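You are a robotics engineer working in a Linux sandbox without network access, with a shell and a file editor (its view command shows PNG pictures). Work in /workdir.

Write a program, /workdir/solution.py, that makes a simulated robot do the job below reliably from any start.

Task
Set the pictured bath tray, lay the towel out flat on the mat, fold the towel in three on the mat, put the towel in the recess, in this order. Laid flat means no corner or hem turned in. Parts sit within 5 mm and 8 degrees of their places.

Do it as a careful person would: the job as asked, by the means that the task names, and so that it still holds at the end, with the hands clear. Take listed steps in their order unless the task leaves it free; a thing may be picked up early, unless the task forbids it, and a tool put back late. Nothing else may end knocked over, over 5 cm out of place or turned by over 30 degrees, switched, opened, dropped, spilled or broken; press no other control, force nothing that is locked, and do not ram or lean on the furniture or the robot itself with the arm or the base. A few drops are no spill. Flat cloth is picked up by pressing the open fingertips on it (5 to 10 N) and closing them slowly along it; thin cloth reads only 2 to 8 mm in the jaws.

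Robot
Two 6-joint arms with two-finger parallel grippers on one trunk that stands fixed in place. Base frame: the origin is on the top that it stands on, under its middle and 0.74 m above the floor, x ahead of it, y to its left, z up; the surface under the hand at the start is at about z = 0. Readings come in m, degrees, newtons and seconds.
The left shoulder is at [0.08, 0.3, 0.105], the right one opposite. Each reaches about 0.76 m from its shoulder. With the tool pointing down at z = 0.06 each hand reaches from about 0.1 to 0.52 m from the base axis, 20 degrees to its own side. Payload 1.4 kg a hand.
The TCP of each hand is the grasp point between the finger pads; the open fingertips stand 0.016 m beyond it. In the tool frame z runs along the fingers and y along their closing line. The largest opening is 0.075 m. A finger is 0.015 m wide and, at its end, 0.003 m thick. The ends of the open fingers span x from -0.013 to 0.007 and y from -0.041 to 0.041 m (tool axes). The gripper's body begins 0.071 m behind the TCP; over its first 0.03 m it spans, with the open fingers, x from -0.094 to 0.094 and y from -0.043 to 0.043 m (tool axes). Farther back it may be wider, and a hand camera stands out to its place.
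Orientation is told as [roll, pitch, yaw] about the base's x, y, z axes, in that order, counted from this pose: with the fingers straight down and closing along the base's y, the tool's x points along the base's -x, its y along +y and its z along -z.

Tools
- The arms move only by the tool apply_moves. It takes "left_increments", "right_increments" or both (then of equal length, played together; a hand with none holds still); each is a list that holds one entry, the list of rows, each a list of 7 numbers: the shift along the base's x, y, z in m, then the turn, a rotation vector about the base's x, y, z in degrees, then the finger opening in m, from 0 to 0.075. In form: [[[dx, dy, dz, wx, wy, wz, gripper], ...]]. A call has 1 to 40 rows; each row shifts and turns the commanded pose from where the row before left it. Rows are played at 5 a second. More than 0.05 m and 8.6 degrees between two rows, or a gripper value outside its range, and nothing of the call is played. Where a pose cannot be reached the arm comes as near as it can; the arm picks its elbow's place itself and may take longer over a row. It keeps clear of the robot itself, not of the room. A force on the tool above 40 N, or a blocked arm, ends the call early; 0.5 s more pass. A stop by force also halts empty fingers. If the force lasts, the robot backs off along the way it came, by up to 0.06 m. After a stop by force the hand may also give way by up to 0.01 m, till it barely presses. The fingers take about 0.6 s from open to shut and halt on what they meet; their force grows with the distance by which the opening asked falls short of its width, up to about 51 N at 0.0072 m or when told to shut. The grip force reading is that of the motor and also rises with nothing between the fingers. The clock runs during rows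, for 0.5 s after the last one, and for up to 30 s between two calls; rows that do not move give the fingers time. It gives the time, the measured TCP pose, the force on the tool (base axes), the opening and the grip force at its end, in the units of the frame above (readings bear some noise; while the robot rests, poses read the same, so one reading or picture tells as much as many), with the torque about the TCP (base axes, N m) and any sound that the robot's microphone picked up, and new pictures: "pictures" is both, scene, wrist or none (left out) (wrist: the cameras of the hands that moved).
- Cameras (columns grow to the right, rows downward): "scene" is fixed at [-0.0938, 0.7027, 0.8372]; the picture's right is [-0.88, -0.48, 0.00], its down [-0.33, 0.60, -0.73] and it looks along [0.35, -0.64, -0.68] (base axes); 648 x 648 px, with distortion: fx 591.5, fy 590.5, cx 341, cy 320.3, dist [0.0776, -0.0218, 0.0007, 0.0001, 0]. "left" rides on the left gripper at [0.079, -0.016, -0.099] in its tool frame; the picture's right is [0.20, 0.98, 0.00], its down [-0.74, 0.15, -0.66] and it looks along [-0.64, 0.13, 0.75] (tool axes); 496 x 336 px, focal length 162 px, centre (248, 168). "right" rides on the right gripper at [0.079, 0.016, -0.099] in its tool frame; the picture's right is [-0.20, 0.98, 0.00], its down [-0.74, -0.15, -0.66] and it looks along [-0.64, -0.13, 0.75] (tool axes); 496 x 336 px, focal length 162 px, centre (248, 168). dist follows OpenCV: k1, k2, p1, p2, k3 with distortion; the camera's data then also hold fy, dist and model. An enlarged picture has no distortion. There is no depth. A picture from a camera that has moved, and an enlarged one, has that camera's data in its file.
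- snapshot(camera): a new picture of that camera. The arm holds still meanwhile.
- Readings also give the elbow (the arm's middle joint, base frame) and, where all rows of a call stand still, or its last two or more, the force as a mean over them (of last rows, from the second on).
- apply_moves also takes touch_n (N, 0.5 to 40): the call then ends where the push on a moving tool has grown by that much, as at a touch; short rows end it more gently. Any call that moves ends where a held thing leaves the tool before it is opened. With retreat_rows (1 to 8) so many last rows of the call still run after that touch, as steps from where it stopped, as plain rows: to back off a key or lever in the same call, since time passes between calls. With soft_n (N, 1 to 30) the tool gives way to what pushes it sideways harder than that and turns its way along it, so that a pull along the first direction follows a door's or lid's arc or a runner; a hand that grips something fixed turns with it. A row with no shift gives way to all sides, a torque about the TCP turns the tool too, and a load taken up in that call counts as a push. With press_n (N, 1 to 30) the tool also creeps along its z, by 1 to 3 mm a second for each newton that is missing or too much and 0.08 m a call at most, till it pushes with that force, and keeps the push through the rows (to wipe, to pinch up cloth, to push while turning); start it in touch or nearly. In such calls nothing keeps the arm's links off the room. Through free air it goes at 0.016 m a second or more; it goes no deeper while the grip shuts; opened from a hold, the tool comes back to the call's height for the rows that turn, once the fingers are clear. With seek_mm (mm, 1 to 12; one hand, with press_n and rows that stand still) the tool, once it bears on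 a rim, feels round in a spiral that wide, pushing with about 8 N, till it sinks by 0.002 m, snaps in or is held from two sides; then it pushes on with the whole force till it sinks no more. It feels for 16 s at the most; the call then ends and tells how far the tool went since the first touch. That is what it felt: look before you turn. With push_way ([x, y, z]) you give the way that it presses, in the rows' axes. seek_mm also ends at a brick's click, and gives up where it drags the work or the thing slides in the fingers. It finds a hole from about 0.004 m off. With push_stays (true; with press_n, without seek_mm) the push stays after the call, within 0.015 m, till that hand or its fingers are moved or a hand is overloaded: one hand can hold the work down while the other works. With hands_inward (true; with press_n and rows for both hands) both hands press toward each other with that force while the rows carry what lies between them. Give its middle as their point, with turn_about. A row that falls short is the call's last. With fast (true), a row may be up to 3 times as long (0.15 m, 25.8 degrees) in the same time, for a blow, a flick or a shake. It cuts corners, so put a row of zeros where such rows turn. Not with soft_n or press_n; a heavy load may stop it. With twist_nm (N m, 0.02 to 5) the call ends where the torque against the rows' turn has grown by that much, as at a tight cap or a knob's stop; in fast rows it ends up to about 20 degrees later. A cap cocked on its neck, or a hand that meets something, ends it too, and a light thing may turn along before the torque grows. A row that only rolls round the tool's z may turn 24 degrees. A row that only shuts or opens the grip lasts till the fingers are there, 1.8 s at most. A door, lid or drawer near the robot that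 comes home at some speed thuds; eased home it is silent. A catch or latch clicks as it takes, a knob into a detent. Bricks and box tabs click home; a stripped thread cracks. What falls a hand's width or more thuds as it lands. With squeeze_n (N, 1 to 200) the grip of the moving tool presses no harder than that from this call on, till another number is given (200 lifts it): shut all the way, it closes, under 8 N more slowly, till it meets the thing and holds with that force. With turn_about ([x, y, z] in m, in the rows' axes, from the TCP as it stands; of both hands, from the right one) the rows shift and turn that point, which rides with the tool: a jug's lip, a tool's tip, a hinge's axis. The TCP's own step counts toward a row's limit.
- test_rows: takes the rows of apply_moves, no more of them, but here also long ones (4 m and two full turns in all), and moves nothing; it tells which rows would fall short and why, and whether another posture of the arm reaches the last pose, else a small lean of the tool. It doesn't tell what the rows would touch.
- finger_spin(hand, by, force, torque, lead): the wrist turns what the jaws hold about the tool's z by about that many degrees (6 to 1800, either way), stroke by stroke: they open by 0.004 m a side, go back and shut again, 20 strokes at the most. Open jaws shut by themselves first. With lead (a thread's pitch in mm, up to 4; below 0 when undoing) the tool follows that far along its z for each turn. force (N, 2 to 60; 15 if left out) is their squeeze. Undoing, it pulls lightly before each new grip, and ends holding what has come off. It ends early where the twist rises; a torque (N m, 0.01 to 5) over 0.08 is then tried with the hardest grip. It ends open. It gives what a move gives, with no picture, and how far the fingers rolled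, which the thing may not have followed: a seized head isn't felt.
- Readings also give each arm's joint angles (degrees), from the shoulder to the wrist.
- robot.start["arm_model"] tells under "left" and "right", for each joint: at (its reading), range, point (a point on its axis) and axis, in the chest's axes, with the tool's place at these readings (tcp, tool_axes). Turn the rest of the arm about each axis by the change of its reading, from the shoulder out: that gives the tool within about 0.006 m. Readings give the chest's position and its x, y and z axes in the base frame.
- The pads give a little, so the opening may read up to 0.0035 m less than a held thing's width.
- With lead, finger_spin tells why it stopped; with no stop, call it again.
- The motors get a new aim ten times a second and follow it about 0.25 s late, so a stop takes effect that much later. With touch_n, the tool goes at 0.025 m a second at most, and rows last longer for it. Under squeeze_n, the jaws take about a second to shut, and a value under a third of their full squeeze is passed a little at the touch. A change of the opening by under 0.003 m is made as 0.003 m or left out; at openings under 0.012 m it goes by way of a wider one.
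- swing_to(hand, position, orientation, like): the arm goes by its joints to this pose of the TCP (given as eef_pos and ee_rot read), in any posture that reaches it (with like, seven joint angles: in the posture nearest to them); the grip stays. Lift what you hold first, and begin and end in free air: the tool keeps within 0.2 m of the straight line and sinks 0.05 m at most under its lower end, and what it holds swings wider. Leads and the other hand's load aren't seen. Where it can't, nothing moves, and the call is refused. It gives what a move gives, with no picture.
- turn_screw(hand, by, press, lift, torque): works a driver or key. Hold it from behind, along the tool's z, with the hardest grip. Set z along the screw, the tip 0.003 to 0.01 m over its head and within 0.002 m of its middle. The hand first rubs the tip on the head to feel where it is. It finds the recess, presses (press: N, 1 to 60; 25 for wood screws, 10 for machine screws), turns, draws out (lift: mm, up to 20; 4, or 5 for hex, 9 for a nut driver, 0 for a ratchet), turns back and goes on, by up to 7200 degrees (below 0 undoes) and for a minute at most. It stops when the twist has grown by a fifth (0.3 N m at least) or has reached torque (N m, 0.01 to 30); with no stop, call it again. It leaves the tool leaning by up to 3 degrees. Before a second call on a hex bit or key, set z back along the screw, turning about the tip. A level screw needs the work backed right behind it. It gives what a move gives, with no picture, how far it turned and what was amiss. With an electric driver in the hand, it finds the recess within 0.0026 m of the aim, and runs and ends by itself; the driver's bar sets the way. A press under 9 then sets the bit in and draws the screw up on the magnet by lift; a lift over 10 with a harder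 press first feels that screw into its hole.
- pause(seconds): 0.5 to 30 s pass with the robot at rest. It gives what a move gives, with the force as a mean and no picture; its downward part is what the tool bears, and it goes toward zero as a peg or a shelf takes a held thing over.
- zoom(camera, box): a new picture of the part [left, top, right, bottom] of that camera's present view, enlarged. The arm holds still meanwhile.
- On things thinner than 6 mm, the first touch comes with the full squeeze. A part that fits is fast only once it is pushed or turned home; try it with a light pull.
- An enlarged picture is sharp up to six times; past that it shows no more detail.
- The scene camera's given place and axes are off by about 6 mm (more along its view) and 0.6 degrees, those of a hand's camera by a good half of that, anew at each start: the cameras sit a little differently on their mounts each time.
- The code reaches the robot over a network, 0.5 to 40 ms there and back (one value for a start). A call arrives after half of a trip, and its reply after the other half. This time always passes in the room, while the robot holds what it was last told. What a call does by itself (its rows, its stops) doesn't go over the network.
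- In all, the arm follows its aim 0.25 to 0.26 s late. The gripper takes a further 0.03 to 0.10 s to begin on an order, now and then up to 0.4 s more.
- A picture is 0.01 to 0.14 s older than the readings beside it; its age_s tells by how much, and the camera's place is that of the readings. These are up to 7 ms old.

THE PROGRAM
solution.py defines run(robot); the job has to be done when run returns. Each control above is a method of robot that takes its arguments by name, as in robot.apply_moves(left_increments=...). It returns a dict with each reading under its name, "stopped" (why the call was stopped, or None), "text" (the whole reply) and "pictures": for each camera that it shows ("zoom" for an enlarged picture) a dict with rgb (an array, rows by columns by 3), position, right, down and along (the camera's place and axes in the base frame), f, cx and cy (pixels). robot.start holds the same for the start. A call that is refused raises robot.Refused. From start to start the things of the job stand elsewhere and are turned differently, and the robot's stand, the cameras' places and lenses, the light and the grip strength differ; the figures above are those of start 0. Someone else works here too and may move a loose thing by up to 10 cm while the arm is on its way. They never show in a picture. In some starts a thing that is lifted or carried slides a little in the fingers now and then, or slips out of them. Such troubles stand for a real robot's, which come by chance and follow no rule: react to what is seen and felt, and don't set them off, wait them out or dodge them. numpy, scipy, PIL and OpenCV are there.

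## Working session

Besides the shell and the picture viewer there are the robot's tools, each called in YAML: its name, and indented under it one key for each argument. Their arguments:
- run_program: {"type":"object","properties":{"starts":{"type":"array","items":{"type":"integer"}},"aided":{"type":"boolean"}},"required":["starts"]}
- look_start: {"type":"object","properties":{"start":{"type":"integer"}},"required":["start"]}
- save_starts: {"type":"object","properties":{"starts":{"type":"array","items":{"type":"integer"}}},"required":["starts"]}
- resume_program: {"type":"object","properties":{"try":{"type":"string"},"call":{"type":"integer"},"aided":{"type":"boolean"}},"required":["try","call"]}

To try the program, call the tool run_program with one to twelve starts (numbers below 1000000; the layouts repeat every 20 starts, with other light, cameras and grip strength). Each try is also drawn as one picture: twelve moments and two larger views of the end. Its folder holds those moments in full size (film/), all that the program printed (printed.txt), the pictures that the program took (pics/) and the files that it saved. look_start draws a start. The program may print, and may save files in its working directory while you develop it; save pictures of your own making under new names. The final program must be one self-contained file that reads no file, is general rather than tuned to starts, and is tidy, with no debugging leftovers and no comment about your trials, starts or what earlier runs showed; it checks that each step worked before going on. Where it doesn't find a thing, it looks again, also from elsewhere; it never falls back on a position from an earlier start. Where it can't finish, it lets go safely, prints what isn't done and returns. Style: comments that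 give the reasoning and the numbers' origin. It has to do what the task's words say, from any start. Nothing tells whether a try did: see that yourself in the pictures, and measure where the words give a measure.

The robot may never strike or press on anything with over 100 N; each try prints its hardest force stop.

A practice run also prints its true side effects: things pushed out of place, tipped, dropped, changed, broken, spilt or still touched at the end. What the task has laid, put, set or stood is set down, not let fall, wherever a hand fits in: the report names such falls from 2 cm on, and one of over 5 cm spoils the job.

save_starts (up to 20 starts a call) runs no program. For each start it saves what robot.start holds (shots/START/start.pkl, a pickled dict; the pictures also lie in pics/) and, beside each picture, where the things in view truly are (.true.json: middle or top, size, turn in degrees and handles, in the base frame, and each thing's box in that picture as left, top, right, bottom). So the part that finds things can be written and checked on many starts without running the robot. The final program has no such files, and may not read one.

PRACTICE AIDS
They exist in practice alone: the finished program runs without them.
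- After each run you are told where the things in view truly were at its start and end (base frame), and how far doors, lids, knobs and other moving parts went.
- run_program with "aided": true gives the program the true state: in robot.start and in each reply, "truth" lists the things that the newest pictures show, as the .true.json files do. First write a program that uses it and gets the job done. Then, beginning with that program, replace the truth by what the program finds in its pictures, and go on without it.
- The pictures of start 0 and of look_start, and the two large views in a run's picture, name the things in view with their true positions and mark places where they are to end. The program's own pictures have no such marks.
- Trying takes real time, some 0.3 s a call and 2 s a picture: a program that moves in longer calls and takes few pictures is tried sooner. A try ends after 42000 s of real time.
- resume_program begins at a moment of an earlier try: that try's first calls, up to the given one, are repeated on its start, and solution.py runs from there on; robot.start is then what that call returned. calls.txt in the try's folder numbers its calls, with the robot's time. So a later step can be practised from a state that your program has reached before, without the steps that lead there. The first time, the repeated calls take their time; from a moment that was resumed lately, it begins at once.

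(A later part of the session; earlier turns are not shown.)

```bash
cd /workdir; grep -n -i -E "\b(tried|trial|trials|practice|earlier run|runs? showed|observed|in tests?|simulat|seen in|measured in|starts?)\b" solution.py | head -60; echo ----; grep -n "print(" solution.py; echo ----; sed -n 1,70p solution.py
```

```text
93:def between(start, end, share):
94:    turn = rotvec(end[:3, :3] @ start[:3, :3].T)
95:    return nudged(start, share * np.r_[end[:3, 3] - start[:3, 3], turn])
179:    def __init__(self, name, start):
181:        model = start["arm_model"][name]
184:        frame, points, axes = pose(start["chest position"]), [], []
202:        self.read(start)
205:        self.mount = inverse(self.chain(self.q)[0]) @ camera_pose(start["pictures"][name])
642:def fit_edges(model, prior, start=None, doubt=1.0):
648:    x = np.zeros(len(prior)) if start is None else start.copy()
690:# Outer sizes are the product's; the hollows were measured in enlarged pictures.
785:        start = self.fit_areas(view, prior) if vague else None
787:        x, covariance, seen, found = fit_edges(lambda x: [self.edges(view, x)], prior, start, doubt)
987:def straight(arm, goal, start=None):
989:    start = arm.hand() if start is None else start
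990:    return lambda share: arm.solve(between(start, goal, share), margin=0.0)
1039:def by_joints(start, goal):
1040:    return lambda share: start + share * (goal - start)
1059:        self.arms = self.left, self.right = [Arm(name, robot.start) for name in ("left", "right")]
1603:        best = ranked(self.confirm(start, [view]) for start in (frame, self.climb([frame], [view], 0.003)[0]))[0]
1723:        frame, share = ranked(self.trace(start, [view], sigma) for start in (frame, self.climb([frame], [view], 0.003)[0]))[0]
1845:        self.tried = []  # the hand's axes at the earlier picks of the present part
1933:            # It may lie on a flat part. The more poses are tried, the better some other thing fits, so these lose 0.25.
1999:                    cost += 0.5 * sum(norm(axes - tool[:3, :3]) < 0.25 for axes in self.tried)
2104:        self.tried.append(reach.tool[:3, :3])
2235:        self.tried = []
2690:        start, touch = -side * hang, TOWEL - np.mean([inset[0] for inset in insets.values()])
2696:            profile = [(-side * 0.085, 0.34)] + [(start + share * (end - start), touch + z) for share, z in (
2886:        for lines, seen in ((blue, shown), (blue[::-1], shown[::-1])):
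2951:        The outer finger starts off the end and lower than the inner one, to gather all the layers."""
----
2252:                print(f"Trying again: {trouble}.")
2607:        print(f"Trying again: {trouble}.")
3041:            print(f"Trouble: {trouble}.")
3066:        print("Not done: anything, as tray and mat were not found.")
3080:    print("Not done: " + "; ".join(undone) + "." if undone else "The tray is set and the folded towel lies in its recess.")
----
"""Sets the bath tray, spreads the towel on the mat, folds it in three and lays it in the tray's recess.

The arms are some degrees off their readings, so every picture of tray or mat also calibrates the
arm that took it. The parts are found by fitting their shapes to the hand cameras' pictures, and
are watched in the fingers till they are in place. The towel is judged by its outline: it is hung
up by two corners and laid out till it is a full square, and then folded with both hands.
Each step is checked by sight, and begun again from a fresh look if it has not worked.
"""

import collections
import contextlib
import copy
import functools
import heapq
import itertools
import math
import re

import cv2
import numpy as np
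from scipy import ndimage
from scipy.interpolate import make_interp_spline
from scipy.optimize import differential_evolution
from scipy.spatial.distance import cdist
from scipy.spatial.transform import Rotation

# Lengths are in metres and angles in radians unless a name or comment says degrees.
# A pose is a 4x4 matrix in the base frame.
DEG = math.pi / 180
UP = np.array([0.0, 0.0, 1.0])
FULL_OPEN = 0.075
PINCH = 0.034  # the opening from which the fingers gather a ridge of cloth
AJAR = 0.014  # nearly shut fingers hide least from the camera; below 0.012 they move slowly
TIP = 0.016  # the fingertips stand this far beyond the TCP


class Trouble(Exception):
    """A step could not be done; the text says which."""


class CutShort(Trouble):
    """The robot could not follow a move to its end, though nothing was in the way."""


class OutOfReach(Trouble):
    """The hand has no way to take a part as it lies."""


def excused():
    """For steps of a recovery, which has to go on whether or not they work."""
    return contextlib.suppress(Trouble)


# ---------------------------------------------------------------- geometry

def rot(vector):
    return cv2.Rodrigues(np.asarray(vector, float))[0]


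def rotvec(matrix):
    return Rotation.from_matrix(matrix).as_rotvec()


def pose(place, axes=None):
    result = np.eye(4)
    result[:3, 3] = place
    if axes is not None:
        result[:3, :3] = axes
    return result
```

```bash
cd /workdir; ls runs | tail -30; for d in runs/029_*; do echo "== $d"; cat $d/printed.txt | cut -c1-200; done
```

```text
027_start89
027_start90
027_start91
027_start92
027_start94
027_start96
028_start200
028_start201
028_start202
028_start203
028_start204
028_start205
028_start206
028_start207
028_start208
028_start209
028_start210
028_start211
029_start212
029_start213
029_start214
029_start215
029_start216
029_start217
029_start218
029_start219
029_start220
029_start221
029_start222
029_start224
== runs/029_start212
Trying again: a move was stopped in row 4 (right hand): the held thing left the tool; the commanded pose is now the measured one.
Trying again: a move was stopped in row 4 (right hand): the held thing left the tool; the commanded pose is now the measured one.
The tray is set and the folded towel lies in its recess.
== runs/029_start213
The tray is set and the folded towel lies in its recess.
== runs/029_start214
The tray is set and the folded towel lies in its recess.
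== runs/029_start215
Trying again: the fingers have no hold on the towel.
The tray is set and the folded towel lies in its recess.
== runs/029_start216
Trying again: the fingers have no hold on the towel.
The tray is set and the folded towel lies in its recess.
== runs/029_start217
Trying again: a move was stopped in row 4 (right hand): the held thing left the tool; the commanded pose is now the measured one.
Trying again: the bath oil is no longer where it was.
Trying again: the mouthwash is not where it was set down.
Trying again: a move was stopped in row 4 (right hand): the held thing left the tool; the commanded pose is now the measured one.
Trying again: the bath oil cannot be brought to its place as it is held.
Trying again: the bath oil cannot be brought to its place as it is held.
Trying again: a pose on the way is out of reach.
Trying again: the bath oil cannot be brought to its place as it is held.
Trying again: the fingers have no hold on the towel.
The tray is set and the folded towel lies in its recess.
== runs/029_start218
Trying again: the fingers missed the dish.
The tray is set and the folded towel lies in its recess.
== runs/029_start219
Trying again: the fingers have no hold on the towel.
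The tray is set and the folded towel lies in its recess.
== runs/029_start220
Trying again: the tub is no longer where it was.
The tray is set and the folded towel lies in its recess.
== runs/029_start221
Trying again: the fingers have no hold on the towel.
The tray is set and the folded towel lies in its recess.
== runs/029_start222
Trying again: the fingers missed the dish.
Trying again: the fingers missed the dish.
Trying again: the fingers have no hold on the towel.
The tray is set and the folded towel lies in its recess.
== runs/029_start224
The tray is set and the folded towel lies in its recess.
```

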